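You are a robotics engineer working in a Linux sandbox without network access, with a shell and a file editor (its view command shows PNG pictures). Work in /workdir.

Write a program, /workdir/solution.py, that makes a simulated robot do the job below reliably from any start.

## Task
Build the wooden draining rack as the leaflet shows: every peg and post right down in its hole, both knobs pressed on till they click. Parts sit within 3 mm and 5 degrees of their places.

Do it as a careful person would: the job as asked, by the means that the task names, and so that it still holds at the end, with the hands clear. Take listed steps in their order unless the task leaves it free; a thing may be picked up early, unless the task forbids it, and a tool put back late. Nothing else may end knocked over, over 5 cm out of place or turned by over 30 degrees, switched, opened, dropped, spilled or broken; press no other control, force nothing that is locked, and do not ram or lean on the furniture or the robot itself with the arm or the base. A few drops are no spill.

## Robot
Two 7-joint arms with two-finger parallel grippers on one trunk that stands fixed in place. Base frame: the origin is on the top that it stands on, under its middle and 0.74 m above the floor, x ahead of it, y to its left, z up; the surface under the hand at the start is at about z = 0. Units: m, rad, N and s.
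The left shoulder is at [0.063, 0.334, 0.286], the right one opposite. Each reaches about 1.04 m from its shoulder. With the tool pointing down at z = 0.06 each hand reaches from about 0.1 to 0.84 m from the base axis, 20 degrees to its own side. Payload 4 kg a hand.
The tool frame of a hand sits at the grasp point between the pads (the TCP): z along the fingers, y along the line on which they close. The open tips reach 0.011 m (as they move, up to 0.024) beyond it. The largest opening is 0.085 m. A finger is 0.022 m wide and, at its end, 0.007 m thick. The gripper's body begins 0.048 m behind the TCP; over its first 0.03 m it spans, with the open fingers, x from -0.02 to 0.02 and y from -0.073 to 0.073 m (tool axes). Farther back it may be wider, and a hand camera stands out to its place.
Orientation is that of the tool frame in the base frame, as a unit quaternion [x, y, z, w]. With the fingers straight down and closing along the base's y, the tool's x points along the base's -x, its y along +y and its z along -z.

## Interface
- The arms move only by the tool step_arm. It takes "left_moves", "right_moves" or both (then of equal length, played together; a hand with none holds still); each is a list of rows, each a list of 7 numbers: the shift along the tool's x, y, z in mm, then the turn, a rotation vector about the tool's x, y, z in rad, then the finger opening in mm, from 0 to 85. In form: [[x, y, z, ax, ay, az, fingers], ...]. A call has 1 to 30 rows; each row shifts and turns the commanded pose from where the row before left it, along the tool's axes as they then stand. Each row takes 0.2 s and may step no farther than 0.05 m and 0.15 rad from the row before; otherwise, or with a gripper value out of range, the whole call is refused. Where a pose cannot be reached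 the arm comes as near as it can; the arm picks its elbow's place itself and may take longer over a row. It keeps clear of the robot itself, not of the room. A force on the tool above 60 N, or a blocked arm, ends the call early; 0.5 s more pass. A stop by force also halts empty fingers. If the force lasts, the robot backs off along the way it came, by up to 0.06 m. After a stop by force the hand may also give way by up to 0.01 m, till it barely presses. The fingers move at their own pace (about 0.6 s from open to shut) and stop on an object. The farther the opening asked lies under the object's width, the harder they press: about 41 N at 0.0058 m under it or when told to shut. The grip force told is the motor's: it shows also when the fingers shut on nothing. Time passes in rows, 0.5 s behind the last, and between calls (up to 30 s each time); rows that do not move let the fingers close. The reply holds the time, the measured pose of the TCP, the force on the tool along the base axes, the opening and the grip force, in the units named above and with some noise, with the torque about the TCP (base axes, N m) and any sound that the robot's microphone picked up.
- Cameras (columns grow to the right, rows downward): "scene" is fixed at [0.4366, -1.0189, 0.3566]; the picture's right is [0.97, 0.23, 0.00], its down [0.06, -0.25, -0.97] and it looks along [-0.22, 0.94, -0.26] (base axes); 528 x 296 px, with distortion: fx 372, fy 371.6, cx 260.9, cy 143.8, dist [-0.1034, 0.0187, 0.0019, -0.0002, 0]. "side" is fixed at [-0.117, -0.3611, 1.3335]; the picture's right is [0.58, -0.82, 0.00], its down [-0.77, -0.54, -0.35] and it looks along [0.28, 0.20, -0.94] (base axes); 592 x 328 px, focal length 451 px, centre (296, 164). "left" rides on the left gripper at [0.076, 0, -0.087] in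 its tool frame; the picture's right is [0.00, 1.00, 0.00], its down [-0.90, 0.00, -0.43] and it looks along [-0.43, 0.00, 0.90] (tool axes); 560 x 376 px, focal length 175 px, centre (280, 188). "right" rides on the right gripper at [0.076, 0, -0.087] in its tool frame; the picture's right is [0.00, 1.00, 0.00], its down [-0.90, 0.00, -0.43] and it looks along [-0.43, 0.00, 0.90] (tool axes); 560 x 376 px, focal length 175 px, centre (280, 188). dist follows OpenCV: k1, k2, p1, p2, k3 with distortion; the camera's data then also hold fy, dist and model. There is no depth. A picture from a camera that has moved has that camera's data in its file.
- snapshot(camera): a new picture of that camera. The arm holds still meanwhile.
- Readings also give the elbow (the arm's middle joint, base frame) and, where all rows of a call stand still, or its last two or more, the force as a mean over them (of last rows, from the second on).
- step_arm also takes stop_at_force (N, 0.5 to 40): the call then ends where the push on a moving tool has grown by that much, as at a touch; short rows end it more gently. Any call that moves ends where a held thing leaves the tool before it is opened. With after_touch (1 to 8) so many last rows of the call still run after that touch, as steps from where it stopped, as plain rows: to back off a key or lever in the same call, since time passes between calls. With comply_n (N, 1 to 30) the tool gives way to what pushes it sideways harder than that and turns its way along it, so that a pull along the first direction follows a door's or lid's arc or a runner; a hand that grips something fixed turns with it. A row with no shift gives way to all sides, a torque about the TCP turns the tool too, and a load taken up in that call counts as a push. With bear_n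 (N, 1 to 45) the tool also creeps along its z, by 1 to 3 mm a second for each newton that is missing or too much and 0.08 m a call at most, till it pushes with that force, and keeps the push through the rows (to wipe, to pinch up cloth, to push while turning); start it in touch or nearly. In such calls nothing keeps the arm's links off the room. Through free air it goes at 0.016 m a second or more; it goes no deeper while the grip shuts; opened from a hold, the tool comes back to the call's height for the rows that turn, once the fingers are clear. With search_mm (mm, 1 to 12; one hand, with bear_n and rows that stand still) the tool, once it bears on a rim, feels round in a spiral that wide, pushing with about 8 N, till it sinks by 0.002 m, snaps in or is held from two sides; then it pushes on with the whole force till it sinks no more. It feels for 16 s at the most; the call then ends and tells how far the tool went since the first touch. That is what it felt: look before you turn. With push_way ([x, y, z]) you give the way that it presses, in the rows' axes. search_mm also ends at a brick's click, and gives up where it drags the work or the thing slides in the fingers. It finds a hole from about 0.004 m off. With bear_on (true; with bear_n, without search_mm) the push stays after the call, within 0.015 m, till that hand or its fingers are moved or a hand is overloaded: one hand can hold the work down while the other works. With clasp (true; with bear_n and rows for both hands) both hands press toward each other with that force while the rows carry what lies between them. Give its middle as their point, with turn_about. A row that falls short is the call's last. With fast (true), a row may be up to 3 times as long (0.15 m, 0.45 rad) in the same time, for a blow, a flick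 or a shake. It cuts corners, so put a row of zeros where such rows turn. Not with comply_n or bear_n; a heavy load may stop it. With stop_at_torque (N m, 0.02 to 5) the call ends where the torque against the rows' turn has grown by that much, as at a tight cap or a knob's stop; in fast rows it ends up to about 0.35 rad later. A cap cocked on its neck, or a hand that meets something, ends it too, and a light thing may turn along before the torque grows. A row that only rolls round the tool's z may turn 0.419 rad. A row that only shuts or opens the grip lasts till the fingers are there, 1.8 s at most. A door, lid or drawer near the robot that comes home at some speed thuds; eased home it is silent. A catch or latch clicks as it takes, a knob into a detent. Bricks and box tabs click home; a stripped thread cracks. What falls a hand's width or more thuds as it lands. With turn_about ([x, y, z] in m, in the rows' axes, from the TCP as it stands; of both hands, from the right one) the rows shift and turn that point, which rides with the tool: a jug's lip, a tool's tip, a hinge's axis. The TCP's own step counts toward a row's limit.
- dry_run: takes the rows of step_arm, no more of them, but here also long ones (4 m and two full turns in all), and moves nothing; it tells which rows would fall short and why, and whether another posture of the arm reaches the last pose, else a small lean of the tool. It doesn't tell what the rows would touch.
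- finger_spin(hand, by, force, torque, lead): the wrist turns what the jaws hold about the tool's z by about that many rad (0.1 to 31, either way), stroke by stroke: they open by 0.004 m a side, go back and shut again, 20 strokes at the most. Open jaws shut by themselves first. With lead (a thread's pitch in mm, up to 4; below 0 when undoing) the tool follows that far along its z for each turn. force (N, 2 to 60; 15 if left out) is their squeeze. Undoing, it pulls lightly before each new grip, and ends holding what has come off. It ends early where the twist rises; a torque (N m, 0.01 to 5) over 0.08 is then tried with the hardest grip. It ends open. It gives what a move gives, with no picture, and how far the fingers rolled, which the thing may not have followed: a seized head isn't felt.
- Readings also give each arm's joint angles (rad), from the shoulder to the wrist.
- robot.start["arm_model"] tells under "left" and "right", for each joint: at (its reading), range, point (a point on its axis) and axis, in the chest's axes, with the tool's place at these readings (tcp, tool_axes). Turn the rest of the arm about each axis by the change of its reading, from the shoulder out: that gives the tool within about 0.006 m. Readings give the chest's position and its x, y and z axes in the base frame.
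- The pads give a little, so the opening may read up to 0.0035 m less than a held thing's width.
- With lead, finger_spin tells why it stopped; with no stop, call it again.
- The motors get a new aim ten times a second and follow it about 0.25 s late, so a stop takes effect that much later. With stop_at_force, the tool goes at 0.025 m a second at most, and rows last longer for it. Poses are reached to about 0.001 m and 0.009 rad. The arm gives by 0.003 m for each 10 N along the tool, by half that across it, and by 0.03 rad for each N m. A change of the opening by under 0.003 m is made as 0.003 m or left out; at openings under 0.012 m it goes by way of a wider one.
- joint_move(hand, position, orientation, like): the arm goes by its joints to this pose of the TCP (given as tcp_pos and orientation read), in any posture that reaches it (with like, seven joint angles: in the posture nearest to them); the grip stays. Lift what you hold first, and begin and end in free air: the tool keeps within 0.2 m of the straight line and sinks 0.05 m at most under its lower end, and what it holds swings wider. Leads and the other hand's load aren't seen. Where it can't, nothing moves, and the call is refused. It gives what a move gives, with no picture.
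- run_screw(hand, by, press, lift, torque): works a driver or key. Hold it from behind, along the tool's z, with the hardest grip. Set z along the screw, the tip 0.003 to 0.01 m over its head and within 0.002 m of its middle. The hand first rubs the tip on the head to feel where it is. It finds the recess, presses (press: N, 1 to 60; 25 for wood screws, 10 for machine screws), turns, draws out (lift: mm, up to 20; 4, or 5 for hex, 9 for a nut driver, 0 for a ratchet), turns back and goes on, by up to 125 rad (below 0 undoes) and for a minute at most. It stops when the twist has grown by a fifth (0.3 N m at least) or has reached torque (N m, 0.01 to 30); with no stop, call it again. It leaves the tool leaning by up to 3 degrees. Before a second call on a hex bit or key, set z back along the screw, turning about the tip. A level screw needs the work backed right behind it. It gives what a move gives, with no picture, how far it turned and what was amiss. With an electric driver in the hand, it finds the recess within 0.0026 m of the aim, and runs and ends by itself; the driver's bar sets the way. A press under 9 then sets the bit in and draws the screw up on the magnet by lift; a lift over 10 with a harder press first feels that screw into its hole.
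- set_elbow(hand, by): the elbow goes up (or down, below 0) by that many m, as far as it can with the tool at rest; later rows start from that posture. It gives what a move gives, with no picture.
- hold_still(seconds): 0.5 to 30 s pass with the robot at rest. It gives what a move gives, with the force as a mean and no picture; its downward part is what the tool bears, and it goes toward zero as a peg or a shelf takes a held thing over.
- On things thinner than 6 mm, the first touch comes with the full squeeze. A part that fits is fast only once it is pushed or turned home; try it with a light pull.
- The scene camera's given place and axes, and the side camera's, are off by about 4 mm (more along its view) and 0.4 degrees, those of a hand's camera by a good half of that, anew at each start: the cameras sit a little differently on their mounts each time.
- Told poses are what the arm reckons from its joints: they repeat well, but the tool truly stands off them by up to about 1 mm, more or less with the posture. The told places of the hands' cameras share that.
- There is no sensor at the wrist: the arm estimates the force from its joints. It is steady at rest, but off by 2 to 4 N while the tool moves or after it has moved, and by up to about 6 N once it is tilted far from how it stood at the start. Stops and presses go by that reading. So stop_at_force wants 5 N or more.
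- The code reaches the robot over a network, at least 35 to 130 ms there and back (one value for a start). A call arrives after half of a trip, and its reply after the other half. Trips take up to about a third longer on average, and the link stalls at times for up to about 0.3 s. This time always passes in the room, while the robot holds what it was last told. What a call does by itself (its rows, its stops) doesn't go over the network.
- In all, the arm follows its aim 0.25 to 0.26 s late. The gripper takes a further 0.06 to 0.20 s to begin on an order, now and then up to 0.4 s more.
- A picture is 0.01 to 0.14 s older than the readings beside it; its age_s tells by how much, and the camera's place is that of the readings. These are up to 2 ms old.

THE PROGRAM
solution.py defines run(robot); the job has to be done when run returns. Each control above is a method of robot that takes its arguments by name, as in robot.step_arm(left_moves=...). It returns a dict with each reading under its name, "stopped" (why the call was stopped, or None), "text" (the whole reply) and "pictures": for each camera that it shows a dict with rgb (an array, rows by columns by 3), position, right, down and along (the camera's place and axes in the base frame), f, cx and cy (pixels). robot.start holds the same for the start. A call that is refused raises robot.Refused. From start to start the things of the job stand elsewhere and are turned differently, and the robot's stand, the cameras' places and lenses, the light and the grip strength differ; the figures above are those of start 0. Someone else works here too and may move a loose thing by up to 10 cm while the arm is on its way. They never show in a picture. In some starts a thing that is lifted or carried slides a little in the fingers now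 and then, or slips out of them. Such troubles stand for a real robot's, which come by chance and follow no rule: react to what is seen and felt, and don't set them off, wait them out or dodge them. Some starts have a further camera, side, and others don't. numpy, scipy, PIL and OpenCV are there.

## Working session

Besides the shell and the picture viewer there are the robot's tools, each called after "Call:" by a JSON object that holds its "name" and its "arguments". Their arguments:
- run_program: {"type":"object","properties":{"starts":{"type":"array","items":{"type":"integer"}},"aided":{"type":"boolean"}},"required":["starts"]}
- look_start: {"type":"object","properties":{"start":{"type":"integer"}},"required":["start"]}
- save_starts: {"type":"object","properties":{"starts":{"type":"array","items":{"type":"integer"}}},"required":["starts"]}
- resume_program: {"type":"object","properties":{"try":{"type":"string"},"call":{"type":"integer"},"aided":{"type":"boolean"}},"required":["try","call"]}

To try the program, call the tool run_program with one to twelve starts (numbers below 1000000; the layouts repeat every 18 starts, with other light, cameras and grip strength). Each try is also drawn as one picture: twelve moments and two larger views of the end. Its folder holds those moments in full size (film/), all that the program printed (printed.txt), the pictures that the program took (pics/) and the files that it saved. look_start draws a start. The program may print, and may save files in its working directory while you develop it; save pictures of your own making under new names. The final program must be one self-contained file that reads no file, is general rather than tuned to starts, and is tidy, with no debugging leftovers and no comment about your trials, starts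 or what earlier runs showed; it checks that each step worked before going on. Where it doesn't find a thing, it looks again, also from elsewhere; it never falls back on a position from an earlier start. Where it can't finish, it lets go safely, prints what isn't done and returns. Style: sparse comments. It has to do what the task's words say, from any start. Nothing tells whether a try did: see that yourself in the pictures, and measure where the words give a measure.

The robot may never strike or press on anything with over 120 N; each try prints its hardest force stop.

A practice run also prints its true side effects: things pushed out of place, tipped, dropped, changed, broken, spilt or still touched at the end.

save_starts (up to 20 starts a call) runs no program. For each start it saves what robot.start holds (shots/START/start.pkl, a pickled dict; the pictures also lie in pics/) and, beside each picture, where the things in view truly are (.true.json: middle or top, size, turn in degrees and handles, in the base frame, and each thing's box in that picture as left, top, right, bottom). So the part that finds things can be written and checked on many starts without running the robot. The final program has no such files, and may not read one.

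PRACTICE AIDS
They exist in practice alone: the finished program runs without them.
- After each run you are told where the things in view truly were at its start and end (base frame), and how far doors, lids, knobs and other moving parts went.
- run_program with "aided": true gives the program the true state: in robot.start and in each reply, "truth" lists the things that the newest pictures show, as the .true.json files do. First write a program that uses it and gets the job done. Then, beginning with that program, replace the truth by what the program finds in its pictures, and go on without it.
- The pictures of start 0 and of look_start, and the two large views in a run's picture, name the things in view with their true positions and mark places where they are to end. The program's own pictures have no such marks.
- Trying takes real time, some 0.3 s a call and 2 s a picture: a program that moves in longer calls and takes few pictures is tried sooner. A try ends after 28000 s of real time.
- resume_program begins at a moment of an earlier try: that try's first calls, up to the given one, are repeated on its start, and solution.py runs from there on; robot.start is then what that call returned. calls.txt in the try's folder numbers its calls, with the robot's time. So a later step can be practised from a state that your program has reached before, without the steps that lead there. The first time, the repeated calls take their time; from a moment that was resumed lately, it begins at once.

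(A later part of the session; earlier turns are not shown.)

```bash
cd /workdir && sed -n 165,300p runs/035_start1016/log.txt | cut -c1-200; sed -n 280,310p runs/035_start1015/log.txt | cut -c1-200
```

```text
RESULT post [1.300 -3.177 -0.303]
      l t209 2 [385.6 -116.1 132.3] -0.947 -0.008 F0,-1,-1 e596/5 g30.4    
      l t210 3 [385.4 -114.4 205.2] -0.947 -0.002 F1,0,-0 e616/5 g30.4    
    look#26 l
   sight base [0.182 -0.211 0.634] 0.956
   shows post [0.174]
plan rail 3.172 left 0.042 [0.472 -0.243 0.029 -1.628 -0.300] [0.293 -0.034 0.174 -0.710 -0.300]
   dry left 8 every row is in reach
   dry left 17 every row is in reach
      l t213 9 [471.9 -242.3 288.9] -1.628 -0.301 F1,1,-1 e545/10 g42.4    
    look#27 l
   sight rail [2.2 1.8 8.8] 0.687
      l t223 6 [470.5 -242.5 60.7] -1.626 -0.302 F0,-0,-2 e490/16 g42.4  {'stop_a': 12}  
    look#28 l
   sight rail [0.163 -0.184 -2.498] 0.735
      l t224 1 [474.4 -240.8 60.5] -1.626 -0.302 F0,0,-2 e489/15 g42.4    
      l t226 1 [474.0 -241.2 28.9] -1.626 -0.302 F1,-0,-1 e473/16 g42.4  {'stop_a': 8}  
      l t227 2 [473.4 -241.3 29.8] -1.624 -0.295 F2,-0,-2 e472/17 g24.0    
      l t228 3 [473.6 -241.2 54.6] -1.626 -0.297 F1,0,-2 e484/17 g24.0 foot [473.8 -234.7 24.8]   
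   dry left 11 every row is in reach
      l t231 10 [425.6 -207.7 223.2] -1.413 -0.299 F1,-0,-1 e599/11 g24.0 foot [424.7 -201.3 193.4]   
      l t234 10 [292.6 -33.8 223.6] -0.712 -0.292 F-0,-0,-2 e697/0 g24.0 foot [287.6 -29.3 193.8]   
    look#29 l
   sight base [-0.398 0.395 1.289] 1.000
      l t236 1 [314.6 -7.8 208.2] -0.711 -0.296 F-0,1,-1 e697/0 g24.0 foot [309.6 -3.5 178.4] {'stop_a': 8}  
      l t237 1 [314.8 -6.8 207.6] -0.711 -0.296 F0,0,-1 e697/0 g24.0 foot [309.8 -2.5 177.8] {'stop_a': 8}  
    look#30 l
   sight base [0.361 -0.451 -1.583] 0.982
   rail [2.884 -1.790 1.351] 0.640
      l t238 1 [314.8 -6.9 207.7] -0.711 -0.296 F0,0,-1 e697/0 g24.0 foot [312.7 -4.4 177.9]   
      l t239 1 [314.8 -6.9 207.7] -0.711 -0.296 F0,0,-1 e697/0 g24.0 foot [312.7 -4.4 177.9]   
      l t240 1 [315.7 -6.9 207.2] -0.720 -0.290 F0,-0,-1 e696/1 g24.0 foot [313.6 -4.2 177.4]   
      l t242 1 [289.3 -32.6 205.1] -0.719 -0.291 F1,0,-2 e694/1 g24.0 foot [287.2 -29.9 175.3] {'stop_a': 8}  
      l t242 1 [290.5 -32.5 206.3] -0.719 -0.291 F0,0,-1 e695/0 g24.0 foot [288.4 -29.8 176.5] {'stop_a': 8}  
      l t243 1 [289.5 -32.3 205.8] -0.719 -0.291 F0,0,-2 e695/0 g24.0 foot [287.4 -29.6 176.0] {'stop_a': 8}  
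      l t245 11 [290.2 -32.6 189.3] -0.719 -0.300 F1,0,0 e692/1 g24.0 foot [288.3 -30.1 159.5] {'stop_a': 12} STOP  the force on the tool changed by as much as was a 
   lowered 0 [0.5 -0.4 14.5]
      l t262 3 [291.6 -31.6 188.5] -0.710 -0.301 F-1,1,7 e692/1 g24.0 foot [289.7 -29.1 158.7] {'bear_n': 12, 'search': 4}  (the left tool went since the first touch: [0.0011, 0.0005, 0.0])
      l t264 3 [291.0 -30.6 205.5] -0.718 -0.290 F0,1,-2 e695/0 g24.0 foot [288.9 -27.9 175.7]   
      l t266 1 [311.8 -6.7 208.6] -0.708 -0.288 F-2,-2,-1 e697/0 g24.0 foot [309.5 -4.1 178.8] {'stop_a': 8}  
      l t266 1 [313.2 -5.5 208.7] -0.708 -0.289 F-2,-1,-1 e697/1 g24.0 foot [311.0 -2.9 178.9] {'stop_a': 8}  
    look#31 l
   sight base [0.6 3.8 -25.0] 0.506
   rail [2.544 -3.244 2.397] 0.654
      l t267 1 [313.3 -4.9 209.1] -0.741 -0.293 F-2,-0,0 e697/1 g24.0 foot [313.7 -5.6 179.3]   
      l t269 1 [289.2 -26.0 204.3] -0.753 -0.296 F2,1,-1 e696/1 g24.0 foot [289.7 -26.7 174.5] {'stop_a': 8}  
      l t271 11 [289.2 -26.9 188.6] -0.751 -0.300 F1,1,1 e693/1 g24.0 foot [289.8 -27.7 158.8] {'stop_a': 12} STOP  the force on the tool changed by as much as was a 
   lowered 0 [0.5 -0.9 13.8]
      l t288 3 [290.8 -27.4 188.7] -0.747 -0.300 F2,1,7 e693/1 g24.0 foot [291.3 -28.3 158.9] {'bear_n': 12, 'search': 4}  (the left tool went since the first touch: [0.0013, -0.0008, 0.0])
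      l t290 3 [290.2 -26.8 204.3] -0.747 -0.289 F1,0,-1 e695/1 g24.0 foot [290.5 -27.4 174.5]   
      l t292 1 [312.0 0.1 209.5] -0.743 -0.294 F-2,-2,-1 e698/1 g24.0 foot [312.4 -0.7 179.7] {'stop_a': 8}  
    look#32 l
   sight base [1.3 4.2 -28.2] 0.629
   rail [-0.126 0.169 1.440] 0.635
      l t293 1 [312.4 -0.6 209.1] -0.771 -0.287 F-1,-2,0 e698/1 g24.0 foot [312.6 -1.0 179.3]   
      l t295 1 [291.4 -22.3 204.6] -0.780 -0.294 F1,1,-2 e696/1 g24.0 foot [291.8 -22.7 174.8] {'stop_a': 8}  
      l t295 1 [291.1 -23.8 204.3] -0.782 -0.293 F1,1,-2 e696/1 g24.0 foot [291.5 -24.2 174.5] {'stop_a': 8}  
      l t296 1 [291.4 -22.4 203.9] -0.779 -0.292 F1,1,-2 e696/1 g24.0 foot [291.8 -22.8 174.1] {'stop_a': 8}  
      l t297 1 [291.2 -23.9 204.1] -0.782 -0.293 F1,1,-1 e696/1 g24.0 foot [291.6 -24.3 174.3] {'stop_a': 8}  
      l t298 1 [291.5 -22.7 204.5] -0.782 -0.293 F0,1,-2 e696/1 g24.0 foot [291.9 -23.1 174.7] {'stop_a': 8}  
      l t300 11 [292.3 -24.2 188.8] -0.780 -0.302 F1,-0,1 e694/0 g24.0 foot [292.8 -24.8 159.0] {'stop_a': 12} STOP  the force on the tool changed by as much as was a 
   lowered 0 [1.1 -1.2 14.0]
      l t317 3 [292.1 -23.0 188.6] -0.776 -0.300 F0,-0,6 e694/0 g24.0 foot [292.6 -23.6 158.8] {'bear_n': 12, 'search': 4}  (the left tool went since the first touch: [0.0004, 0.0002, -0.0001])
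      l t318 3 [291.6 -21.0 204.3] -0.775 -0.294 F2,0,-1 e696/1 g24.0 foot [291.9 -21.5 174.5]   
TROUBLE the rail does not go onto the posts
set rail -4.769 [0.497 0.174 0.030 0.858 -0.295]
   dry left 15 every row is in reach
      l t322 11 [341.1 17.3 187.4] -0.120 -0.006 F-1,0,-3 e674/1 g24.0 foot [333.2 18.2 158.7]   
      l t324 11 [496.3 174.4 98.6] 0.860 -0.295 F1,1,-1 e629/5 g24.0 foot [496.8 174.7 68.8]   
      l t327 2 [497.2 174.2 45.2] 0.857 -0.293 F0,0,-0 e601/6 g24.0 foot [497.6 174.5 15.4] {'stop_a': 12}  
      l t330 11 [497.5 173.8 29.2] 0.861 -0.284 F0,1,-1 e592/6 g24.0 foot [497.8 173.9 -0.6] {'stop_a': 6} STOP  the force on the tool changed by as much as was a 
      l t331 2 [497.3 173.6 29.0] 0.860 -0.290 F-0,1,-1 e590/7 g38.0    
      l t332 2 [496.9 173.7 55.5] 0.859 -0.289 F2,-1,-2 e607/6 g38.0    
   dry left 7 every row is in reach
      l t336 14 [493.6 233.6 270.0] 1.657 0.001 F-1,-0,0 e676/4 g85.2    
    look#33 l
   dry left 3 every row is in reach
      l t340 17 [553.7 153.2 269.5] -0.344 0.001 F2,0,-1 e646/-0 g85.2    
    look#34 l
   dry left 3 every row is in reach
      l t344 17 [456.1 131.6 270.9] -2.340 0.002 F1,1,-0 e677/4 g85.2    
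    look#35 l
   hunt rail 3 ((0.499 [0.493 0.170 0.007] [0.863 0.000]) (0.295 [0.461 0.132 0.007] [0.857 0.000]) (0.128 [0.429 0.095 0.007] [3.999 0.000]))
   dry left 3 every row is in reach
      l t347 2 [465.5 141.6 270.8] -2.354 -0.006 F0,-1,-0 e674/5 g85.2    
      l t355 5 [464.9 141.1 90.5] -2.353 -0.005 F1,0,0 e626/7 g85.2  {'stop_a': 12}  
    look#36 l
   dry left 5 every row is in reach
      l t358 10 [490.4 145.1 218.5] -1.599 -0.006 F1,1,-1 e662/2 g85.2    
      l t361 10 [530.6 155.7 218.7] -0.354 0.002 F0,0,-1 e649/-0 g85.2    
    look#37 l
   dry left 5 every row is in reach
      l t365 17 [490.8 209.4 219.2] 1.640 -0.001 F0,1,-0 e666/5 g85.2    
      l t372 4 [489.4 210.0 63.7] 1.637 0.000 F2,0,-0 e612/9 g85.2  {'stop_a': 12}  
    look#38 l
   hunt rail 6 ((0.517 [0.493 0.170 0.007] [0.862 0.000]) (0.326 [0.463 0.135 0.007] [3.996 0.000]) (0.237 [0.531 0.213 0.007] [4.0 0.0]))
plan rail 0.864 left 0.042 [0.498 0.174 0.029 0.862 -0.300] [0.296 -0.028 0.174 -0.763 -0.300]
   dry left 9 every row is in reach
   dry left 20 every row is in reach
      l t377 12 [498.0 173.8 211.3] 0.866 -0.296 F0,0,0 e664/6 g42.4    
    look#39 l
   sight rail [-0.104 0.206 -0.433] 0.881
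      l t384 4 [497.9 175.1 60.6] 0.871 -0.294 F-1,1,0 e606/9 g42.4  {'stop_a': 12}  
    look#40 l
   sight rail [-0.013 -0.216 0.060] 0.776
      l t384 1 [497.5 174.5 60.8] 0.862 -0.300 F-1,0,1 e606/9 g42.4    
      l t386 1 [498.2 174.4 28.5] 0.862 -0.300 F0,1,1 e587/10 g42.4  {'stop_a': 8}  
      l t388 2 [497.8 174.3 28.4] 0.859 -0.300 F-0,-0,1 e587/10 g24.0    
      l t389 3 [497.4 174.1 53.9] 0.862 -0.300 F-1,1,-2 e602/10 g24.0 foot [493.3 169.2 25.5]   
   dry left 14 every row is in reach
      l t392 12 [353.9 32.1 177.5] 0.050 -0.004 F1,0,-2 e673/0 g24.0 foot [339.5 31.4 152.2]   
      l t395 11 [296.0 -28.3 230.0] -0.767 -0.298 F0,2,-1 e699/-0 g24.0 foot [291.3 -23.9 201.6]   
    look#41 l
   sight base [0.205 -0.791 2.881] 0.993
      l t396 1 [296.2 -27.9 219.5] -0.768 -0.296 F0,0,-0 e698/-0 g24.0 foot [291.5 -23.5 191.1] {'stop_a': 12}  
      l t398 1 [321.2 -2.8 207.1] -0.768 -0.296 F1,0,-3 e697/0 g24.0 foot [316.5 1.6 178.7] {'stop_a': 8}  
      l t399 1 [321.1 -3.1 207.5] -0.768 -0.296 F1,0,-2 e697/0 g24.0 foot [316.4 1.3 179.1] {'stop_a': 8}  
      l t400 1 [320.9 -4.1 207.3] -0.767 -0.297 F0,1,-2 e697/0 g24.0 foot [316.2 0.4 178.9] {'stop_a': 8}  
      l t400 1 [319.7 -3.0 207.0] -0.767 -0.297 F1,2,-2 e697/1 g24.0 foot [315.0 1.5 178.6] {'stop_a': 8}  
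      l t401 1 [321.2 -4.6 206.9] -0.768 -0.296 F1,1,-2 e697/0 g24.0 foot [316.5 -0.2 178.5] {'stop_a': 8}  
    look#42 l
   sight base [-0.343 -0.029 -1.287] 0.994
   rail [-1.215 1.749 -1.136] 0.788
      l t402 1 [320.5 -4.3 207.7] -0.766 -0.304 F1,1,-2 e697/1 g24.0 foot [314.8 1.9 179.3]   
      l t403 1 [320.7 -3.1 207.1] -0.761 -0.296 F0,1,-2 e697/1 g24.0 foot [314.8 3.1 178.7]   
      l t404 1 [320.7 -3.2 207.6] -0.761 -0.301 F0,0,-2 e697/1 g24.0 foot [314.9 2.9 179.2]   
      l t406 1 [297.8 -30.9 202.7] -0.761 -0.301 F0,2,-1 e695/-0 g24.0 foot [292.0 -24.8 174.3] {'stop_a': 8}  
      l t407 1 [296.7 -30.5 202.4] -0.761 -0.301 F0,2,-2 e695/-0 g24.0 foot [290.9 -24.4 174.0] {'stop_a': 8}  
      l t408 1 [297.7 -30.8 203.5] -0.761 -0.301 F-0,1,-2 e695/-0 g24.0 foot [291.9 -24.7 175.1] {'stop_a': 8}  
      l t410 11 [297.6 -31.1 173.4] -0.761 -0.303 F-0,0,-1 e689/0 g24.0 foot [291.8 -25.0 145.0] {'stop_a': 12} STOP  the force on the tool changed by as much as was a 
   lowered 0 [0.302 -0.645 -0.029]
      l t411 3 [298.4 -33.0 172.9] -0.761 -0.308 F-0,2,14 e689/0 g24.0 foot [292.7 -27.1 144.4] {'bear_n': 15}  
RESULT rail [1.167 -2.689 -0.573]
      l t413 2 [298.4 -33.2 173.1] -0.761 -0.308 F0,-0,-2 e689/0 g38.0    
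      l t414 1 [297.6 -31.1 197.4] -0.763 -0.301 F0,2,-1 e694/-0 g38.0    
    look#43 l
      r t356 16 [197.5 -316.5 223.6] -0.496 0.701 F2,-0,0 e662/30 g41.6    
      r t360 16 [71.9 -433.4 223.6] -1.457 0.704 F0,0,1 e688/7 g41.6    
    look#37 r
   sight knob [1.785 1.989 -0.000] 1.000
      r t367 4 [72.2 -434.7 72.7] -1.455 0.706 F1,-1,1 e599/20 g41.6  {'stop_a': 12}  
    look#38 r
   sight knob [0.403 -1.531 0.000] 1.000
      r t368 1 [73.8 -432.6 72.4] -1.461 0.697 F0,-0,1 e601/20 g41.6    
      r t371 2 [74.1 -432.7 28.1] -1.460 0.698 F1,-1,1 e559/20 g41.6  {'stop_a': 8}  
      r t372 2 [74.0 -432.7 28.2] -1.461 0.693 F0,-1,2 e560/20 g23.5    
      r t373 3 [74.0 -432.9 53.4] -1.462 0.693 F0,-0,1 e584/21 g23.5 foot [72.9 -421.8 25.2]   
   dry right 22 every row is in reach
      r t378 17 [126.3 -455.9 221.2] 0.007 0.700 F-1,-1,0 e674/23 g23.5 foot [114.9 -456.1 193.1]   
      r t381 16 [285.6 -361.2 223.3] 1.572 0.692 F-2,-1,2 e647/53 g23.5 foot [285.6 -372.3 195.1]   
      r t385 16 [250.4 -99.3 318.8] 2.955 0.695 F-2,1,-1 e674/32 g23.5 foot [261.4 -101.2 290.6]   
    look#39 r
   sight base [-0.247 0.006 -1.753] 0.623
      r t390 3 [251.2 -99.3 216.7] 2.953 0.695 F-2,0,2 e650/50 g23.5 foot [262.2 -101.3 188.5] {'stop_a': 12}  
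    look#40 r
   sight base [-0.398 0.004 1.605] 0.190
TROUBLE the base is not where it was
   dry right 12 every row is in reach
      r t395 17 [276.7 -279.0 314.0] 1.572 0.444 F-0,1,-0 e673/33 g23.5 foot [276.7 -282.8 283.9]   
      r t399 17 [300.3 -420.1 360.7] 0.004 0.148 F-2,-1,0 e675/31 g23.5 foot [305.4 -420.1 330.8]   
    look#41 r
   dry right 5 every row is in reach
      r t402 11 [300.4 -150.0 359.4] 0.004 0.146 F-1,-1,0 e694/12 g23.5 foot [305.5 -150.0 329.5]   
    look#42 r
   dry right 5 every row is in reach
      r t406 14 [300.7 -20.4 360.3] 1.568 0.001 F-0,-1,1 e634/65 g23.5 foot [300.6 -11.0 331.5]   
    look#43 r
```

```bash
cd /workdir && grep -B1 -A1 "'search': 4" runs/0[123]*/log.txt | cut -c1-210 | head -80; grep -h "^   rail " runs/03*/log.txt | awk '{print $NF}' | sort -n | tr '\n' ' '
```

```text
runs/010_start18/log.txt-    look#67 r
runs/010_start18/log.txt:      r t491 3 [290.4 -286.6 86.3] -2.113 0.011 F-0,-2,0 g54.7 foot [289.1 -288.9 7.4] {'bear_n': 15, 'search': 4} STOP  it sank and bears again, or is held from two side (the right too
runs/010_start18/log.txt-RESULT search [-1.241 -1.557 -2.632]
--
runs/010_start19/log.txt-    look#70 r
runs/010_start19/log.txt:      r t526 3 [303.7 -175.4 87.3] 2.770 0.148 F-1,-1,1 g54.0 foot [301.2 -175.0 8.9] {'bear_n': 15, 'search': 4} STOP  it sank and bears again, or is held from two side (the right tool
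runs/010_start19/log.txt-RESULT search [-0.250 -0.683 -1.103]
--
runs/010_start30/log.txt-    look#43 l
runs/010_start30/log.txt:      l t354 3 [232.7 37.4 119.4] -0.165 0.147 F-3,0,8 g11.6 foot [232.1 37.4 29.5] {'bear_n': 15, 'search': 4}  (the left tool went since the first touch: [0.0, -0.0004, -0.0004])
runs/010_start30/log.txt-RESULT search [0.9 0.5 19.5]
--
runs/010_start30/log.txt-    look#46 l
runs/010_start30/log.txt:      l t381 3 [237.9 34.5 99.3] -0.179 0.147 F-1,-2,2 g11.6 foot [237.3 34.8 9.4] {'bear_n': 15, 'search': 4} STOP  it sank and bears again, or is held from two side (the left tool wen
runs/010_start30/log.txt-RESULT search [6.2 -2.2 -0.6]
--
runs/010_start30/log.txt-    look#69 l
runs/010_start30/log.txt:      l t610 3 [285.0 120.1 98.2] 1.241 0.609 F5,-4,9 g11.6 foot [286.3 114.4 9.5] {'bear_n': 15, 'search': 4}  (the left tool went since the first touch: [-0.009, 0.0021, -0.0005])
runs/010_start30/log.txt-RESULT search [-6.8 0.6 -0.5]
--
runs/013_start104/log.txt-   lowered 1 [0.7 -1.5 19.1]
runs/013_start104/log.txt:      l t246 3 [334.4 -168.5 150.3] -1.084 -0.005 F2,-1,9 g15.6 foot [333.6 -167.1 27.9] {'bear_n': 15, 'search': 4}  (the left tool went since the first touch: [-0.0006, 0.0007, -0.00
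runs/013_start104/log.txt-      l t246 1 [333.5 -167.7 152.3] -1.068 0.006 F1,-0,-0 g15.6 foot [331.1 -165.7 29.9]   
--
runs/013_start200/log.txt-   lowered 1 [1.5 -0.8 19.6]
runs/013_start200/log.txt:      l t234 3 [344.0 -104.9 150.1] -0.983 -0.011 F3,0,8 g16.1 foot [341.5 -102.4 27.7] {'bear_n': 15, 'search': 4}  (the left tool went since the first touch: [0.0, -0.0001, -0.0017])
runs/013_start200/log.txt-      l t234 1 [342.7 -104.1 153.3] -0.999 0.001 F1,1,1 g16.1 foot [338.6 -100.9 30.9]   
--
runs/013_start200/log.txt-   lowered 2 [0.8 -1.1 17.2]
runs/013_start200/log.txt:      l t258 3 [348.9 -115.9 147.0] -0.992 -0.012 F3,1,9 g16.1 foot [343.2 -107.0 26.8] {'bear_n': 15, 'search': 4}  (the left tool went since the first touch: [0.0013, -0.0038, -0.001
runs/013_start200/log.txt-      l t258 1 [346.7 -115.3 150.3] -0.990 -0.004 F2,1,2 g16.1 foot [339.8 -106.1 30.2]   
--
runs/013_start200/log.txt-   lowered 3 [2.3 -3.7 16.3]
runs/013_start200/log.txt:      l t273 3 [357.1 -133.9 139.2] -0.972 -0.032 F2,-1,3 g16.1 foot [346.2 -117.5 21.7] {'bear_n': 15, 'search': 4} STOP  it sank and bears again, or is held from two side (the left t
runs/013_start200/log.txt-      l t274 3 [359.9 -137.7 135.8] -0.972 -0.046 F5,-5,12 g16.1 foot [349.8 -122.8 18.0] {'bear_n': 20}  
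--
runs/024_start427/log.txt-   lowered 0 [0.8 -1.3 25.6]
runs/024_start427/log.txt:      l t585 3 [275.5 34.7 173.7] -0.595 -0.366 F-3,0,2 e702/0 g24.1 foot [274.2 36.1 143.9] {'bear_n': 12, 'search': 4} STOP  it sank and bears again, or is held from two side (the le
runs/024_start427/log.txt-      l t586 3 [276.8 32.4 173.3] -0.595 -0.376 F-3,3,16 e702/0 g24.1 foot [275.6 33.6 143.5] {'bear_n': 15}  
--
runs/025_start438/log.txt-   lowered 0 [1.0 1.0 15.3]
runs/025_start438/log.txt:      r t259 3 [271.8 -119.0 175.9] 0.423 -0.303 F0,-1,8 e706/1 g24.0 foot [266.2 -122.4 147.6] {'bear_n': 12, 'search': 4}  (the right tool went since the first touch: [0.0005, 0.0004
runs/025_start438/log.txt-      r t260 3 [272.4 -117.7 176.1] 0.430 -0.302 F-1,-2,14 e706/1 g24.0 foot [266.7 -121.0 147.8] {'bear_n': 15}  
--
runs/035_start1016/log.txt-   lowered 0 [0.5 -0.4 14.5]
runs/035_start1016/log.txt:      l t262 3 [291.6 -31.6 188.5] -0.710 -0.301 F-1,1,7 e692/1 g24.0 foot [289.7 -29.1 158.7] {'bear_n': 12, 'search': 4}  (the left tool went since the first touch: [0.0011, 0.0005,
runs/035_start1016/log.txt-      l t264 3 [291.0 -30.6 205.5] -0.718 -0.290 F0,1,-2 e695/0 g24.0 foot [288.9 -27.9 175.7]   
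--
runs/035_start1016/log.txt-   lowered 0 [0.5 -0.9 13.8]
runs/035_start1016/log.txt:      l t288 3 [290.8 -27.4 188.7] -0.747 -0.300 F2,1,7 e693/1 g24.0 foot [291.3 -28.3 158.9] {'bear_n': 12, 'search': 4}  (the left tool went since the first touch: [0.0013, -0.0008,
runs/035_start1016/log.txt-      l t290 3 [290.2 -26.8 204.3] -0.747 -0.289 F1,0,-1 e695/1 g24.0 foot [290.5 -27.4 174.5]   
--
runs/035_start1016/log.txt-   lowered 0 [1.1 -1.2 14.0]
runs/035_start1016/log.txt:      l t317 3 [292.1 -23.0 188.6] -0.776 -0.300 F0,-0,6 e694/0 g24.0 foot [292.6 -23.6 158.8] {'bear_n': 12, 'search': 4}  (the left tool went since the first touch: [0.0004, 0.0002,
runs/035_start1016/log.txt-      l t318 3 [291.6 -21.0 204.3] -0.775 -0.294 F2,0,-1 e696/1 g24.0 foot [291.9 -21.5 174.5]   
0.254 0.492 0.525 0.542 0.593 0.610 0.627 0.635 0.640 0.654 0.678 0.678 0.695 0.712 0.731 0.746 0.746 0.763 0.763 0.763 0.763 0.763 0.780 0.780 0.780 0.780 0.788 0.797 0.831 0.837 0.865 0.898 0.904 
```

```bash
cd /workdir && cat v1.py && grep -h "^   rail " runs/03*/log.txt && grep -h "RESULT knob" runs/03*/log.txt | tr '\n' ' '
```

```text
from rep import *
out=[]
for a in sys.argv[1:]:
    d,ns=a.split(':'); d=glob.glob('runs/'+d.replace('_','_start'))[0]; S=states(d)
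    for n in ns.split(','):
        s=S[int(n)]; im=cv2.imread(s['f']); cv2.putText(im,n,(2,14),0,0.5,(0,255,255),1); out.append(im)
mos(out,'viz/a.png',3,1)
   rail [0.6 3.5 30.1] 0.254
   rail [0.9 0.6 -7.7] 0.780
   rail [-1.5 0.7 8.7] 0.525
   rail [1.376 -0.393 -0.913] 0.763
   rail [0.2 0.1 -5.9] 0.780
   rail [-0.576 0.188 0.744] 0.780
   rail [0.450 0.566 -2.997] 0.695
   rail [1.018 -1.464 0.560] 0.763
   rail [-0.8 1.3 12.7] 0.492
   rail [0.2 -0.1 -9.3] 0.831
   rail [0.183 -0.386 -2.060] 0.763
   rail [-1.030 0.727 -3.266] 0.593
   rail [0.896 -0.123 -0.560] 0.865
   rail [-0.309 0.020 3.746] 0.837
   rail [0.011 -0.002 3.797] 0.746
   rail [1.7 0.2 -4.0] 0.904
   rail [-1.150 0.061 1.612] 0.763
   rail [-0.234 -0.337 -0.869] 0.678
   rail [-0.333 -0.313 -3.442] 0.780
   rail [-0.295 0.699 1.680] 0.763
   rail [-1.5 0.2 5.1] 0.542
   rail [-0.274 -0.323 -0.396] 0.627
   rail [0.230 -0.082 0.222] 0.712
   rail [-0.074 0.553 -3.247] 0.678
   rail [0.274 -0.296 3.868] 0.746
   rail [-1.876 0.704 -0.388] 0.898
   rail [1.791 0.334 2.524] 0.731
   rail [-0.0 -0.7 -8.0] 0.797
   rail [-1.4 -0.6 5.8] 0.610
   rail [2.884 -1.790 1.351] 0.640
   rail [2.544 -3.244 2.397] 0.654
   rail [-0.126 0.169 1.440] 0.635
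   rail [-1.215 1.749 -1.136] 0.788
RESULT knob [2.6 3.5 -6.3] RESULT knob [1.8 -0.4 -5.4] RESULT knob [2.4 -1.2 -4.5] RESULT knob [0.8 -4.7 -5.9] RESULT knob [0.600 0.103 -2.749] RESULT knob [1.673 -1.060 -2.727] RESULT knob [2.9 -1.9 -4.8] RESULT knob [1.0 -3.1 -5.8] RESULT knob [2.0 -4.0 -5.4] RESULT knob [1.2 -3.1 -5.3] RESULT knob [2.9 -4.2 -2.9] RESULT knob [2.3 -5.5 -4.6] RESULT knob [1.0 -4.2 -4.5] RESULT knob [-0.1 -3.4 -5.1] RESULT knob [1.214 2.036 -3.483] RESULT knob [2.775 0.602 -3.186] RESULT knob [1.0 3.3 -5.3] RESULT knob [3.1 -2.5 -5.6] RESULT knob [2.1 -4.6 -4.4] RESULT knob [1.4 -3.3 -5.9] RESULT knob [-0.946 1.221 -3.481] RESULT knob [2.392 1.176 -3.084] RESULT knob [0.7 3.0 -5.2] RESULT knob [2.0 -2.4 -5.6] RESULT knob [1.8 -4.1 -5.7] RESULT knob [0.0 -3.1 -6.0] RESULT knob [2.7 -1.5 -5.8] RESULT knob [3.0 -3.8 -6.1] RESULT knob [1.4 3.4 -5.0] RESULT knob [2.9 -1.1 -4.9] RESULT knob [0.8 -2.2 -5.7] RESULT knob [3.668 2.703 -3.395] RESULT knob [-0.1 -3.2 -5.9] RESULT knob [1.121 2.053 -3.127] RESULT knob [0.0 0.4 -4.5] RESULT knob [2.6 -2.0 -4.4] RESULT knob [3.7 -4.3 -4.1] RESULT knob [4.2 3.4 -6.3] RESULT knob [0.9 -3.1 -5.5] RESULT knob [2.215 2.070 -3.922] RESULT knob [2.538 -0.609 -3.485] RESULT knob [1.730 2.983 -3.059] RESULT knob [1.780 2.438 -3.793] RESULT knob [5.2 -2.1 -3.7] RESULT knob [1.6 -4.9 -5.4] RESULT knob [5.8 -3.4 -4.1] RESULT knob [3.8 -4.6 -3.7] RESULT knob [1.7 -3.5 -4.9] RESULT knob [1.775 0.103 -2.568] RESULT knob [2.9 4.3 -3.5] RESULT knob [0.2 2.3 -4.2] RESULT knob [-0.4 3.3 -4.6] RESULT knob [2.7 3.3 -4.7] RESULT knob [1.3 -2.7 -5.5] RESULT knob [0.570 0.205 -3.933] RESULT knob [-0.340 -0.552 -3.370] RESULT knob [2.777 1.844 -3.585] RESULT knob [2.1 4.9 -5.9] RESULT knob [1.0 -3.8 -5.6] 
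```

```bash
cd /workdir && PYTHONPATH=.:$PYTHONPATH python3 v1.py 035_1016:26,28,29,30,31,32,41,42,43; cat rep.py; sed -n 1,236p src/a_geom.py
```

```text
from dev import *
import dev
def states(d):
    S=[];f=open(d+'/state.pkl','rb')
    try:
        while 1: S.append(pickle.load(f))
    except EOFError: pass
    fs=sorted((x for x in glob.glob(d+'/pics/*.png') if not x.split('/')[-1].startswith('000')),key=lambda x:int(x.split('/')[-1].split('_')[0]))
    return {s['n']:dict(s,f=fs[s['n']-1]) for s in S}
def scene(s):
    B=Bench([Arm(fake(),n) for n in ('left','right')]); c=load(s['f'])
    for p,(o,a) in zip(B.parts,s['parts']): p.origin,p.axes=o.copy(),a.copy()
    B.holder.riders=[p for p in B.rods if abs(p.origin[2]-0.008)<1e-6]
    v=View(c,s['gap'],s['mount']); v.rgb=c['rgb']
    return B,v,(B.parts[s['load']] if s['load'] is not None else None)
def zoom(v,centre,w,h,K,parts=(),pts=None,label=''):
    x0,y0=int(np.clip(centre[0]-w/2,0,560-w)),int(np.clip(centre[1]-h/2,0,376-h))
    im=cv2.resize(v.rgb[y0:y0+h,x0:x0+w,::-1],None,fx=K,fy=K,interpolation=cv2.INTER_CUBIC)
    def dr(U,col):
        for u in U: cv2.circle(im,tuple(np.round((u-[x0,y0]+0.5)*K-0.5).astype(int)),0 if K<4 else 1,col,-1)
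    for p in parts:
        for s in p.solids(): dr(outline(v,s)[0][::2],(0,255,0))
    if pts is not None: dr(v.project(pts),(0,0,255))
    cv2.putText(im,str(label),(2,12),0,0.45,(0,255,255),1)
    return im
def job_at(run,n):
    """A Job as it stood at look n (arm poses not restored)."""
    d=glob.glob('runs/'+run.replace('_','_start'))[0]; S=states(d)
    J=Job(fake()); B=J.bench
    def setp(s):
        for p,(o,a) in zip(B.parts,s['parts']): p.origin,p.axes=o.copy(),a.copy()
    setp(S[15]); mounts={S[k]['arm']:S[k]['mount'] for k in sorted(S)}
    first=[View(load(S[k]['f']),S[k]['gap'],mounts[S[k]['arm']]) for k in range(1,15)]
    B.find_table(first[:8]); B.map_clutter(first)
    if hasattr(B,'remember'): B.remember(first[:8])
    setp(S[n])
    B.holder.riders=[p for p in B.rods if abs(p.origin[2]-0.008)<1e-6]
    B.base.riders=[p for p in B.parts[2:] if any(norm(p.origin-B.base.at(s[2]))<0.0015 for s in J.steps)]
    return J,S
def view_of(s):
    c=load(s['f']); v=View(c,s['gap'],s['mount']); v.rgb=c['rgb']; return v
def topmap(B,*skip,K=1):
    h=B.heights(*skip)[1]; im=cv2.applyColorMap(np.uint8(np.clip(h*850,0,255)),cv2.COLORMAP_JET); im[(h==0)]=255; im[(h==0)&~B.table[FINE_IN_COARSE]]=160
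    return np.ascontiguousarray(im[::-1,::-1])
def mp(xy): i,j=FINE.index(xy); return (int(FINE.shape[1]-1-j),int(FINE.shape[0]-1-i))
if __name__=='__main__':
    out=[]
    for a in sys.argv[1:]:
        d,ns=a.split(':'); d=glob.glob('runs/'+d.replace('_','_start'))[0]; S=states(d)
        for n in ns.split(','):
            B,v,p=scene(S[int(n)])
            out.append(zoom(v,(280,200),90,150,3,[p] if p else [],BASE_SHAPE.points(v,B.base.pose)[0],a.split(':')[0]+':'+n))
    mos(out,'viz/a.png',6,1)
"""Builds the wooden draining rack: posts, rail, knobs, two rows of pegs, pot."""
import contextlib
import copy
import dataclasses
import functools
import itertools

import cv2
import numpy as np
from scipy import ndimage
from scipy.optimize import least_squares, minimize
from scipy.spatial import ConvexHull
from scipy.spatial.transform import Rotation

# Parts, in metres. A pose on the table is (x, y, yaw).
BASE = (0.300, 0.144, 0.030)
HOLDER = (0.220, 0.084, 0.024)
RAIL = (0.292, 0.024, 0.014)
POST_HOLES = [(-0.128, 0.052), (0.128, 0.052)]
PEG_HOLES = [(u, v) for v in (0.012, -0.046) for u in (-0.115, -0.075, -0.035, 0.005)]
POT_HOLE = (0.085, -0.020)
BORES = ([(*h, 0.0082) for h in POST_HOLES] + [(*h, 0.0063) for h in PEG_HOLES]
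         + [(*POT_HOLE, 0.0284)])
RAIL_BORES = [(-0.128, 0.0, 0.006), (0.128, 0.0, 0.006)]
SOCKETS = [(u, v) for u in (0.09, 0.045, 0.0, -0.045, -0.09) for v in (-0.0225, 0.0225)]
SOCKET_BORES = [(u, v, 0.0087 if u > 0.08 else 0.0067) for u, v in SOCKETS]
SOCKET_FLOOR, HOLE_FLOOR = 0.008, 0.010
SHOULDER = 0.135
RAIL_LEVEL = HOLE_FLOOR + SHOULDER

HOVER, SIGHT = 0.008, 0.045
CAMERA = np.array([0.076, 0.0, -0.087])
UP = np.array([0.0, 0.0, 1.0])
NOTHING = np.zeros((0, 3))


def wrap(a):
    return (a + np.pi) % (2 * np.pi) - np.pi


def heading(a):
    return np.stack([np.cos(a), np.sin(a)], -1)


def turn(v, a):
    v = np.asarray(v, float)
    c, s = np.cos(a), np.sin(a)
    return np.stack([c * v[..., 0] - s * v[..., 1], s * v[..., 0] + c * v[..., 1]], -1)


def place(pose, uv):
    return turn(uv, pose[2]) + np.asarray(pose[:2])


def lift(xy, z):
    xy = np.asarray(xy, float)[..., :2]
    return np.concatenate([xy, np.broadcast_to(z, xy.shape[:-1])[..., None]], -1)


def norm(v):
    return np.linalg.norm(v, axis=-1)


def frame(psi, tilt=0.0):
    """Tool axes: the camera's side faces psi, and the hand leans to that side by tilt."""
    c, s, ct, st = np.cos(psi), np.sin(psi), np.cos(tilt), np.sin(tilt)
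    return np.array([[c * ct, s, -c * st], [s * ct, -c, -s * st], [-st, 0.0, -ct]])


def pointing(psi, tilt):
    return -lift(heading(psi) * np.sin(tilt)[..., None], np.cos(tilt))


def spin(yaw):
    return Rotation.from_rotvec(yaw * UP).as_matrix()


def attitude(yaw, lean, roll):
    return Rotation.from_euler('ZYX', [yaw, lean, roll]).as_matrix()


def step(x, lo, hi):
    return np.clip((x - lo) / (hi - lo), 0, 1)


def box(x, y, z):
    return np.array(list(itertools.product(x, y, z)), float)


def slab(size):
    return box((-size[0] / 2, size[0] / 2), (-size[1] / 2, size[1] / 2), (0, size[2]))


def lathe(*profile, at=(0, 0)):
    """The corners of a round solid, from (radius, height) pairs."""
    ring = heading(np.arange(24) * np.pi / 12)
    return np.vstack([lift(at + radius * ring, z) for radius, z in profile])


def finger_reach(gap):
    return 0.024 - 0.057 * (1 - np.sqrt(1 - ((gap / 2 - 0.0057) / 0.057) ** 2))


def gripper_solids(gap):
    """Convex pieces of the hand in the tool frame: pads, links, palm, then the rest."""
    h, tip = gap / 2, finger_reach(gap)
    knuckle = -0.070 - 0.26 * gap
    pads, links = [], []
    for s in (-1, 1):
        pads.append(box((-0.011, 0.011), (s * h, s * (h + 0.008)), (tip - 0.042, tip)))
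        joint = box((-0.02, 0.02), (s * h, s * (h + 0.016)), (tip - 0.055, tip - 0.042))
        links.append(np.vstack([joint, box((-0.02, 0.02), (s * 0.006, s * 0.02), (-0.08,))]))
        joint = box((-0.015, 0.015), (s * h, s * (h + 0.029)), (tip - 0.055, tip - 0.042))
        links.append(np.vstack([joint, box((-0.015, 0.015), (s * 0.045, s * 0.067), (knuckle,))]))
    palm = np.vstack([box((-0.02, 0.02), (-0.022, 0.022), (-0.048,)),
                      box((-0.02, 0.02), (-0.043, 0.043), (-0.08, -0.1))])
    rest = [lathe((0.039, -0.095), (0.039, -0.16)), lathe((0.046, -0.16), (0.046, -0.34)),
            box((-0.057, -0.02), (-0.018, 0.018), (-0.08, -0.125)),
            box((0.062, 0.099), (-0.014, 0.014), (-0.083, -0.118)),
            box((0.03, 0.083), (-0.047, 0.047), (-0.135, -0.18))]
    return pads + links + [palm] + rest


def skin(solids, spacing=0.004):
    """Points all over the faces of convex solids."""
    points = []
    for solid in solids:
        for corners in solid[ConvexHull(solid).simplices]:
            n = int(norm(corners - np.roll(corners, 1, 0)).max() / spacing) + 1
            i, j = np.triu_indices(n + 1)
            points.append(np.stack([i, j - i, n - j], 1) / n @ corners)
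    return np.vstack(points)


def thinned(points, cell):
    return points[np.unique(np.floor(points / cell) @ (1, 1024, 1024 ** 2), return_index=True)[1]]


def underside(points, cell=0.005):
    """The lowest of the points over each small patch of ground."""
    points = points[np.argsort(points[:, 2])]
    return points[np.unique(np.floor(points[:, :2] / cell) @ (1, 4096), return_index=True)[1]]


@functools.lru_cache(None)
def gripper_skin(gap):
    """Points on the hand and on the space that its pads sweep as they shut."""
    solids = gripper_solids(gap)
    return skin(solids + [np.vstack(solids[:2])])


@functools.lru_cache(None)
def gripper_underside(gap, tilt):
    return underside(gripper_skin(gap) @ frame(0.0, tilt).T)


@functools.lru_cache(None)
def gripper_shell(gap, tilt):
    front = gripper_skin(gap)[gripper_skin(gap)[:, 2] > -0.2]
    return np.vstack([thinned(front, 0.01) @ frame(0.0, tilt).T, gripper_underside(gap, tilt)])


def gripper_depth(gap, tilt):
    """How far the hand's lowest point lies under the TCP."""
    return -(np.vstack(gripper_solids(gap)) @ frame(0.0, tilt)[2]).min()


class Kind:
    """A sort of part: its convex pieces, where it meets the pads, the leans at which it rests, its openings."""

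    def __init__(self, name, solids, grip=0.0, pinch=0.0, rests=(0.0,), mouths=()):
        self.name, self.solids, self.mouths = name, solids, mouths
        self.grip, self.pinch, self.rests = grip, pinch, rests
        self.width = 2 * max(s[:, 1].max() for s in solids)
        self.height = max(s[:, 2].max() for s in solids)
        self.opening, self.loose = self.width + 0.018, self.width + 0.014
        self.corners, self.cloud = np.vstack(solids), thinned(skin(solids, 0.006), 0.008)
        size = np.ptp(self.corners, axis=0)
        self.length, self.middle = size.max(), self.height / 2 * UP
        spine = np.eye(3)[size.argmax()] * (self.length - 0.006)
        self.probes = self.middle + np.linspace(-0.5, 0.5, 12)[:, None] * spine


BOARD = Kind('base', [slab(BASE)])
BLOCK = Kind('holder', [slab(HOLDER)])
BAR = Kind('rail', [slab(RAIL)], 0.007, 0.0195,
           mouths=[lathe((r, z), at=(u, v)) for u, v, r in RAIL_BORES for z in (0, RAIL[2])])
PEG = Kind('peg', [lathe((0.005, 0), (0.006, 0.001), (0.006, 0.094), (0.005, 0.095))], 0.084, 0.006, (0, np.pi / 2))
POST = Kind('post', [lathe((0.007, 0), (0.008, 0.001), (0.008, SHOULDER)),
                     lathe((0.005, SHOULDER), (0.005, 0.160), (0.004, 0.161))], 0.118, 0.004, (0, np.pi / 2))
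KNOB = Kind('knob', [lathe((0.0095, 0), (0.0113, 0.003), (0.012, 0.012), (0.011, 0.017), (0.009, 0.021),
                           (0.006, 0.0238), (0.002, 0.025))], 0.013, 0.0175, (0, 1.55, 2.2, 2.76, np.pi))
POT = Kind('pot', [lathe((0.0275, 0), (0.0275, 0.095))], 0.075, 0.004, (0, np.pi / 2, np.pi), [lathe((0.025, 0.095))])
COLUMN = Kind('column', [lathe((0.05, 0), (0.05, 0.36))])
MAST = Kind('mast', [lathe((0.042, 0), (0.042, 0.12)), box((-0.15, 0.02), (-0.02, 0.02), (0, 0.5))])


class Part:
    """A thing's pose: the middle of its foot and its axes. Riders go where it goes; range is how far off it may be."""

    def __init__(self, kind, origin=(0, 0, 0), yaw=0.0):
        self.kind, self.origin, self.axes = kind, np.array(origin, float), spin(yaw)
        self.riders, self.range = [], np.inf

    def at(self, points):
        return np.asarray(points) @ self.axes.T + self.origin

    def solids(self):
        return [self.at(s) for s in self.kind.solids]

    @property
    def lean(self):
        return np.arccos(np.clip(self.axes[2, 2], -1, 1))

    @property
    def middle(self):
        return self.at(self.kind.middle)

    @property
    def top(self):
        return max(s[:, 2].max() for s in self.solids())

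    @property
    def pose(self):
        return np.r_[self.origin[:2], np.arctan2(self.axes[1, 0], self.axes[0, 0])]

    def put(self, pose):
        """Moves it level to the pose."""
        origin, swing = self.origin, spin(pose[2] - self.pose[2])
        for p in self.riders + [self]:
            p.origin, p.axes = swing @ (p.origin - origin) + lift(pose, origin[2]), swing @ p.axes

    def lay(self, pose):
        """Gives it the place of its middle and its yaw, lean and roll."""
        self.axes = attitude(*pose[3:])
        self.origin = pose[:3] - self.axes @ self.kind.middle
```

View /workdir/viz/a.png

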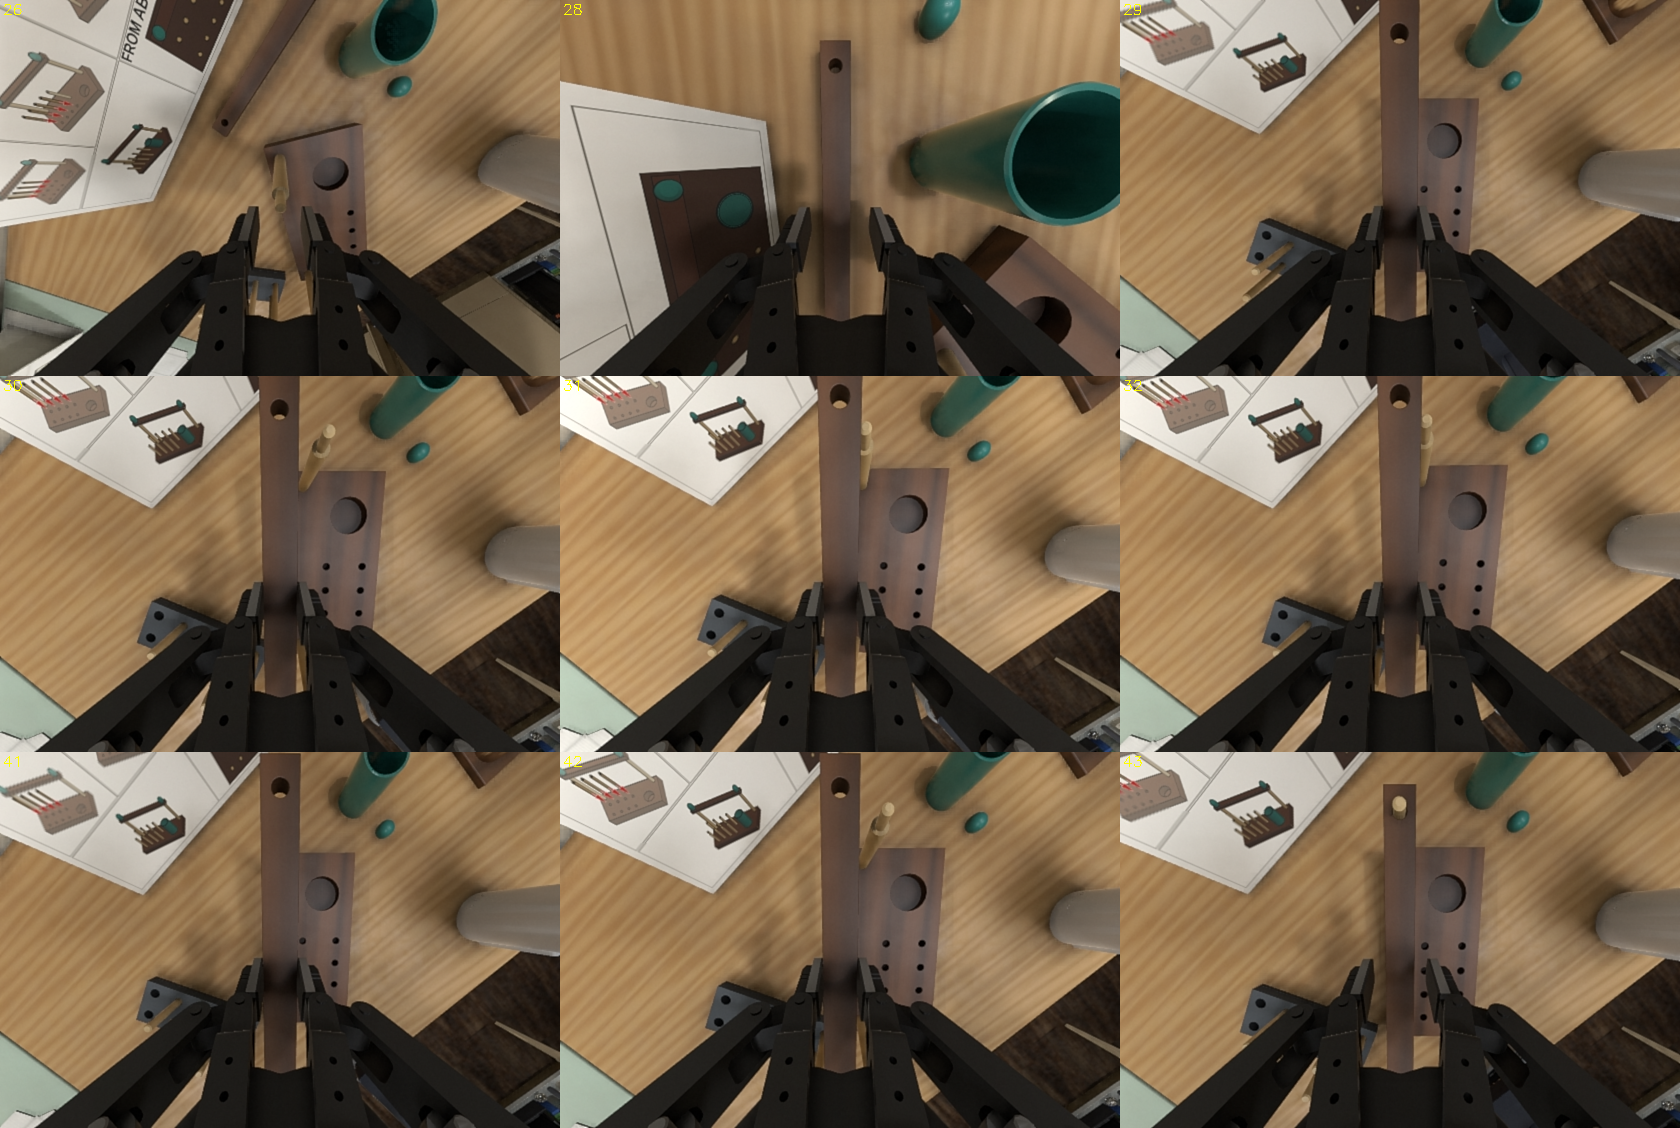

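```bash
cd /workdir && grep -n -B14 -A3 "TROUBLE" runs/035_start1013/log.txt | cut -c1-220; grep -n -B22 -A3 "RESULT tamp" runs/035_start1013/log.txt | cut -c1-220; grep -n "heard" src/*.py; grep -n "Arm(" *.py | grep -v "solution\|clean" | head -20
```

```text
271-plan knob 54.510 right 0.042 [0.008 -0.236 0.029 2.346 0.600] [0.255 -0.123 0.188 1.394 0.600]
272-   dry right 23 every row is in reach
273-   dry right 31 right hand would fall short: row 19, 20, 21, 22, 23, 24, 25, 26 (row 19: joint 6 at its end (1 is at the shoulder); short by 0.006 m and 0.0 rad; another posture of the arm reaches the last pose)
274-   dry right 31 right hand would fall short: row 20, 21, 22, 23, 24, 25 (row 20: the arm would meet the robot's body; short by 0.029 m and 0.052 rad; another posture of the arm reaches the last pose)
275-   dry right 31 right hand would fall short: row 17, 18, 19, 20, 21, 22, 23, 24, 25, 26, 27, 28, 29, 30 (row 17: joint 6 at its end (1 is at the shoulder); short by 0.059 m and 0.052 rad; another posture of the arm r
276-plan knob 56.082 left 0.042 [0.018 -0.239 0.030 1.052 0.300] [0.258 -0.136 0.189 -0.476 0.300]
277-   dry left 19 every row is in reach
278-   dry left 29 every row is in reach
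279-      l t284 17 [369.6 406.2 399.2] 1.153 -0.006 F-1,1,1 e707/-0 g42.0    
280-      l t288 17 [285.1 104.6 400.1] 1.091 0.003 F0,0,0 e707/-0 g42.0    
281-      l t292 16 [18.1 -239.4 401.3] 1.050 0.293 F0,-0,1 e666/1 g42.0    
282-    look#39 l
283-   sight knob [2.151 2.576 0.000] 1.000
284-      l t298 9 [18.3 -239.7 280.2] 1.050 0.295 F0,1,-0 e661/1 g42.0  {'stop_a': 12}  (left hand out of reach, approached as far as the arm can: row 4 (row 4: the arm would meet the other arm; short by 0.024 m and 0.0
285:TROUBLE the left arm fell short
286-   dry left 14 every row is in reach
287-      l t301 14 [167.0 30.9 358.7] 0.862 0.004 F-0,0,2 e707/-0 g42.0    
288-      l t304 13 [348.3 190.2 360.3] 0.425 0.001 F0,-0,-0 e707/-0 g42.0    
234-      l t255 1 [255.0 120.3 204.3] -0.811 0.151 F-1,1,0 e698/1 g23.5 foot [254.0 122.6 173.9] {'stop_a': 8}  
235-      l t256 1 [256.1 120.0 204.1] -0.811 0.151 F-1,0,1 e698/1 g23.5 foot [255.1 122.3 173.7] {'stop_a': 8}  
236-      l t257 1 [256.0 120.0 204.1] -0.811 0.151 F-1,0,1 e698/1 g23.5 foot [255.0 122.3 173.7] {'stop_a': 8}  
237-      l t258 1 [255.3 120.3 204.1] -0.811 0.151 F-1,0,1 e698/1 g23.5 foot [254.3 122.6 173.7] {'stop_a': 8}  
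238-      l t260 6 [255.6 120.1 190.2] -0.811 0.151 F-1,1,1 e696/1 g23.5 foot [254.6 122.4 159.8] {'stop_a': 10} STOP  the force on the tool changed by as much as was a 
239-   lowered 0 [0.084 -0.187 0.802]
240-      l t261 6 [256.8 118.1 183.9] -0.811 0.138 F-2,1,30 e695/1 g23.2 foot [255.9 119.9 153.5] {'bear_n': 30}  
241-RESULT knob [1.3 -2.7 -5.5]
242-      l t264 2 [256.6 117.8 184.6] -0.811 0.138 F-0,-1,2 e695/1 g38.1    
243-      l t264 2 [255.5 120.2 218.6] -0.813 0.148 F-0,0,1 e700/1 g38.1    
244-    look#36 l
245-   sight base [0.088 0.375 0.405] 0.826
246-   shows knob [0.411]
247-   dry left 4 every row is in reach
248-      l t266 3 [255.0 122.4 237.5] -0.812 0.007 F0,-0,1 e706/0 g0.0    
249-    look#37 l
250-   sight base [-0.139 0.019 -0.698] 0.799
251-    look#38 l
252-   sight base [0.030 -0.155 -0.156] 0.800
253-      l t268 1 [255.0 123.2 217.7] -0.812 0.009 F-1,0,0 e706/-0 g0.0  {'stop_a': 8}  
254-      l t269 7 [254.4 121.9 209.2] -0.812 0.001 F-1,0,2 e705/0 g0.0  {'stop_a': 8} STOP  the force on the tool changed by as much as was a 
255-      l t271 6 [257.8 118.8 207.6] -0.812 -0.018 F-1,0,38 e705/1 g0.0  {'bear_n': 38}  (heard: snap)
256:RESULT tamp knob -0.110 True
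257-      l t272 1 [254.3 122.2 221.5] -0.812 -0.001 F-0,0,1 e706/0 g0.0    
258-plan knob 50.480 right 0.042 [0.007 -0.236 0.028 2.446 0.700] [0.264 -0.135 0.187 -0.206 0.700]
259-   dry left 15 every row is in reach
src/c_arm.py:33:        self.heard, self.snags = '', []
src/c_arm.py:47:        self.heard += reply['text']
src/g_job.py:153:            return excess > -0.008 and any('snap' in arm.heard for arm in self.arms)
src/g_job.py:188:        note('RESULT tamp', part.kind.name, excess * 1000, 'snap' in arm.heard)
src/g_job.py:264:            each.heard = ''
e1.py:77:        self.arms = [Arm(robot, name) for name in ('right', 'left')]
exp1.py:2:    A=Arm(robot,'right')
exp2.py:2:    A=Arm(robot,'right'); L=Arm(robot,'left')
exp3.py:2:    A=Arm(robot,'right'); L=Arm(robot,'left')
rep.py:11:    B=Bench([Arm(fake(),n) for n in ('left','right')]); c=load(s['f'])
t12.py:9:    B=Bench([Arm(fake(s),n) for n in ('left','right')])
t3.py:10:    t0=time.time(); B=Bench([Arm(fake(s),n) for n in ('left','right')])
x_core.py:47:    A=Arm(robot,'right'); L=Arm(robot,'left')
```

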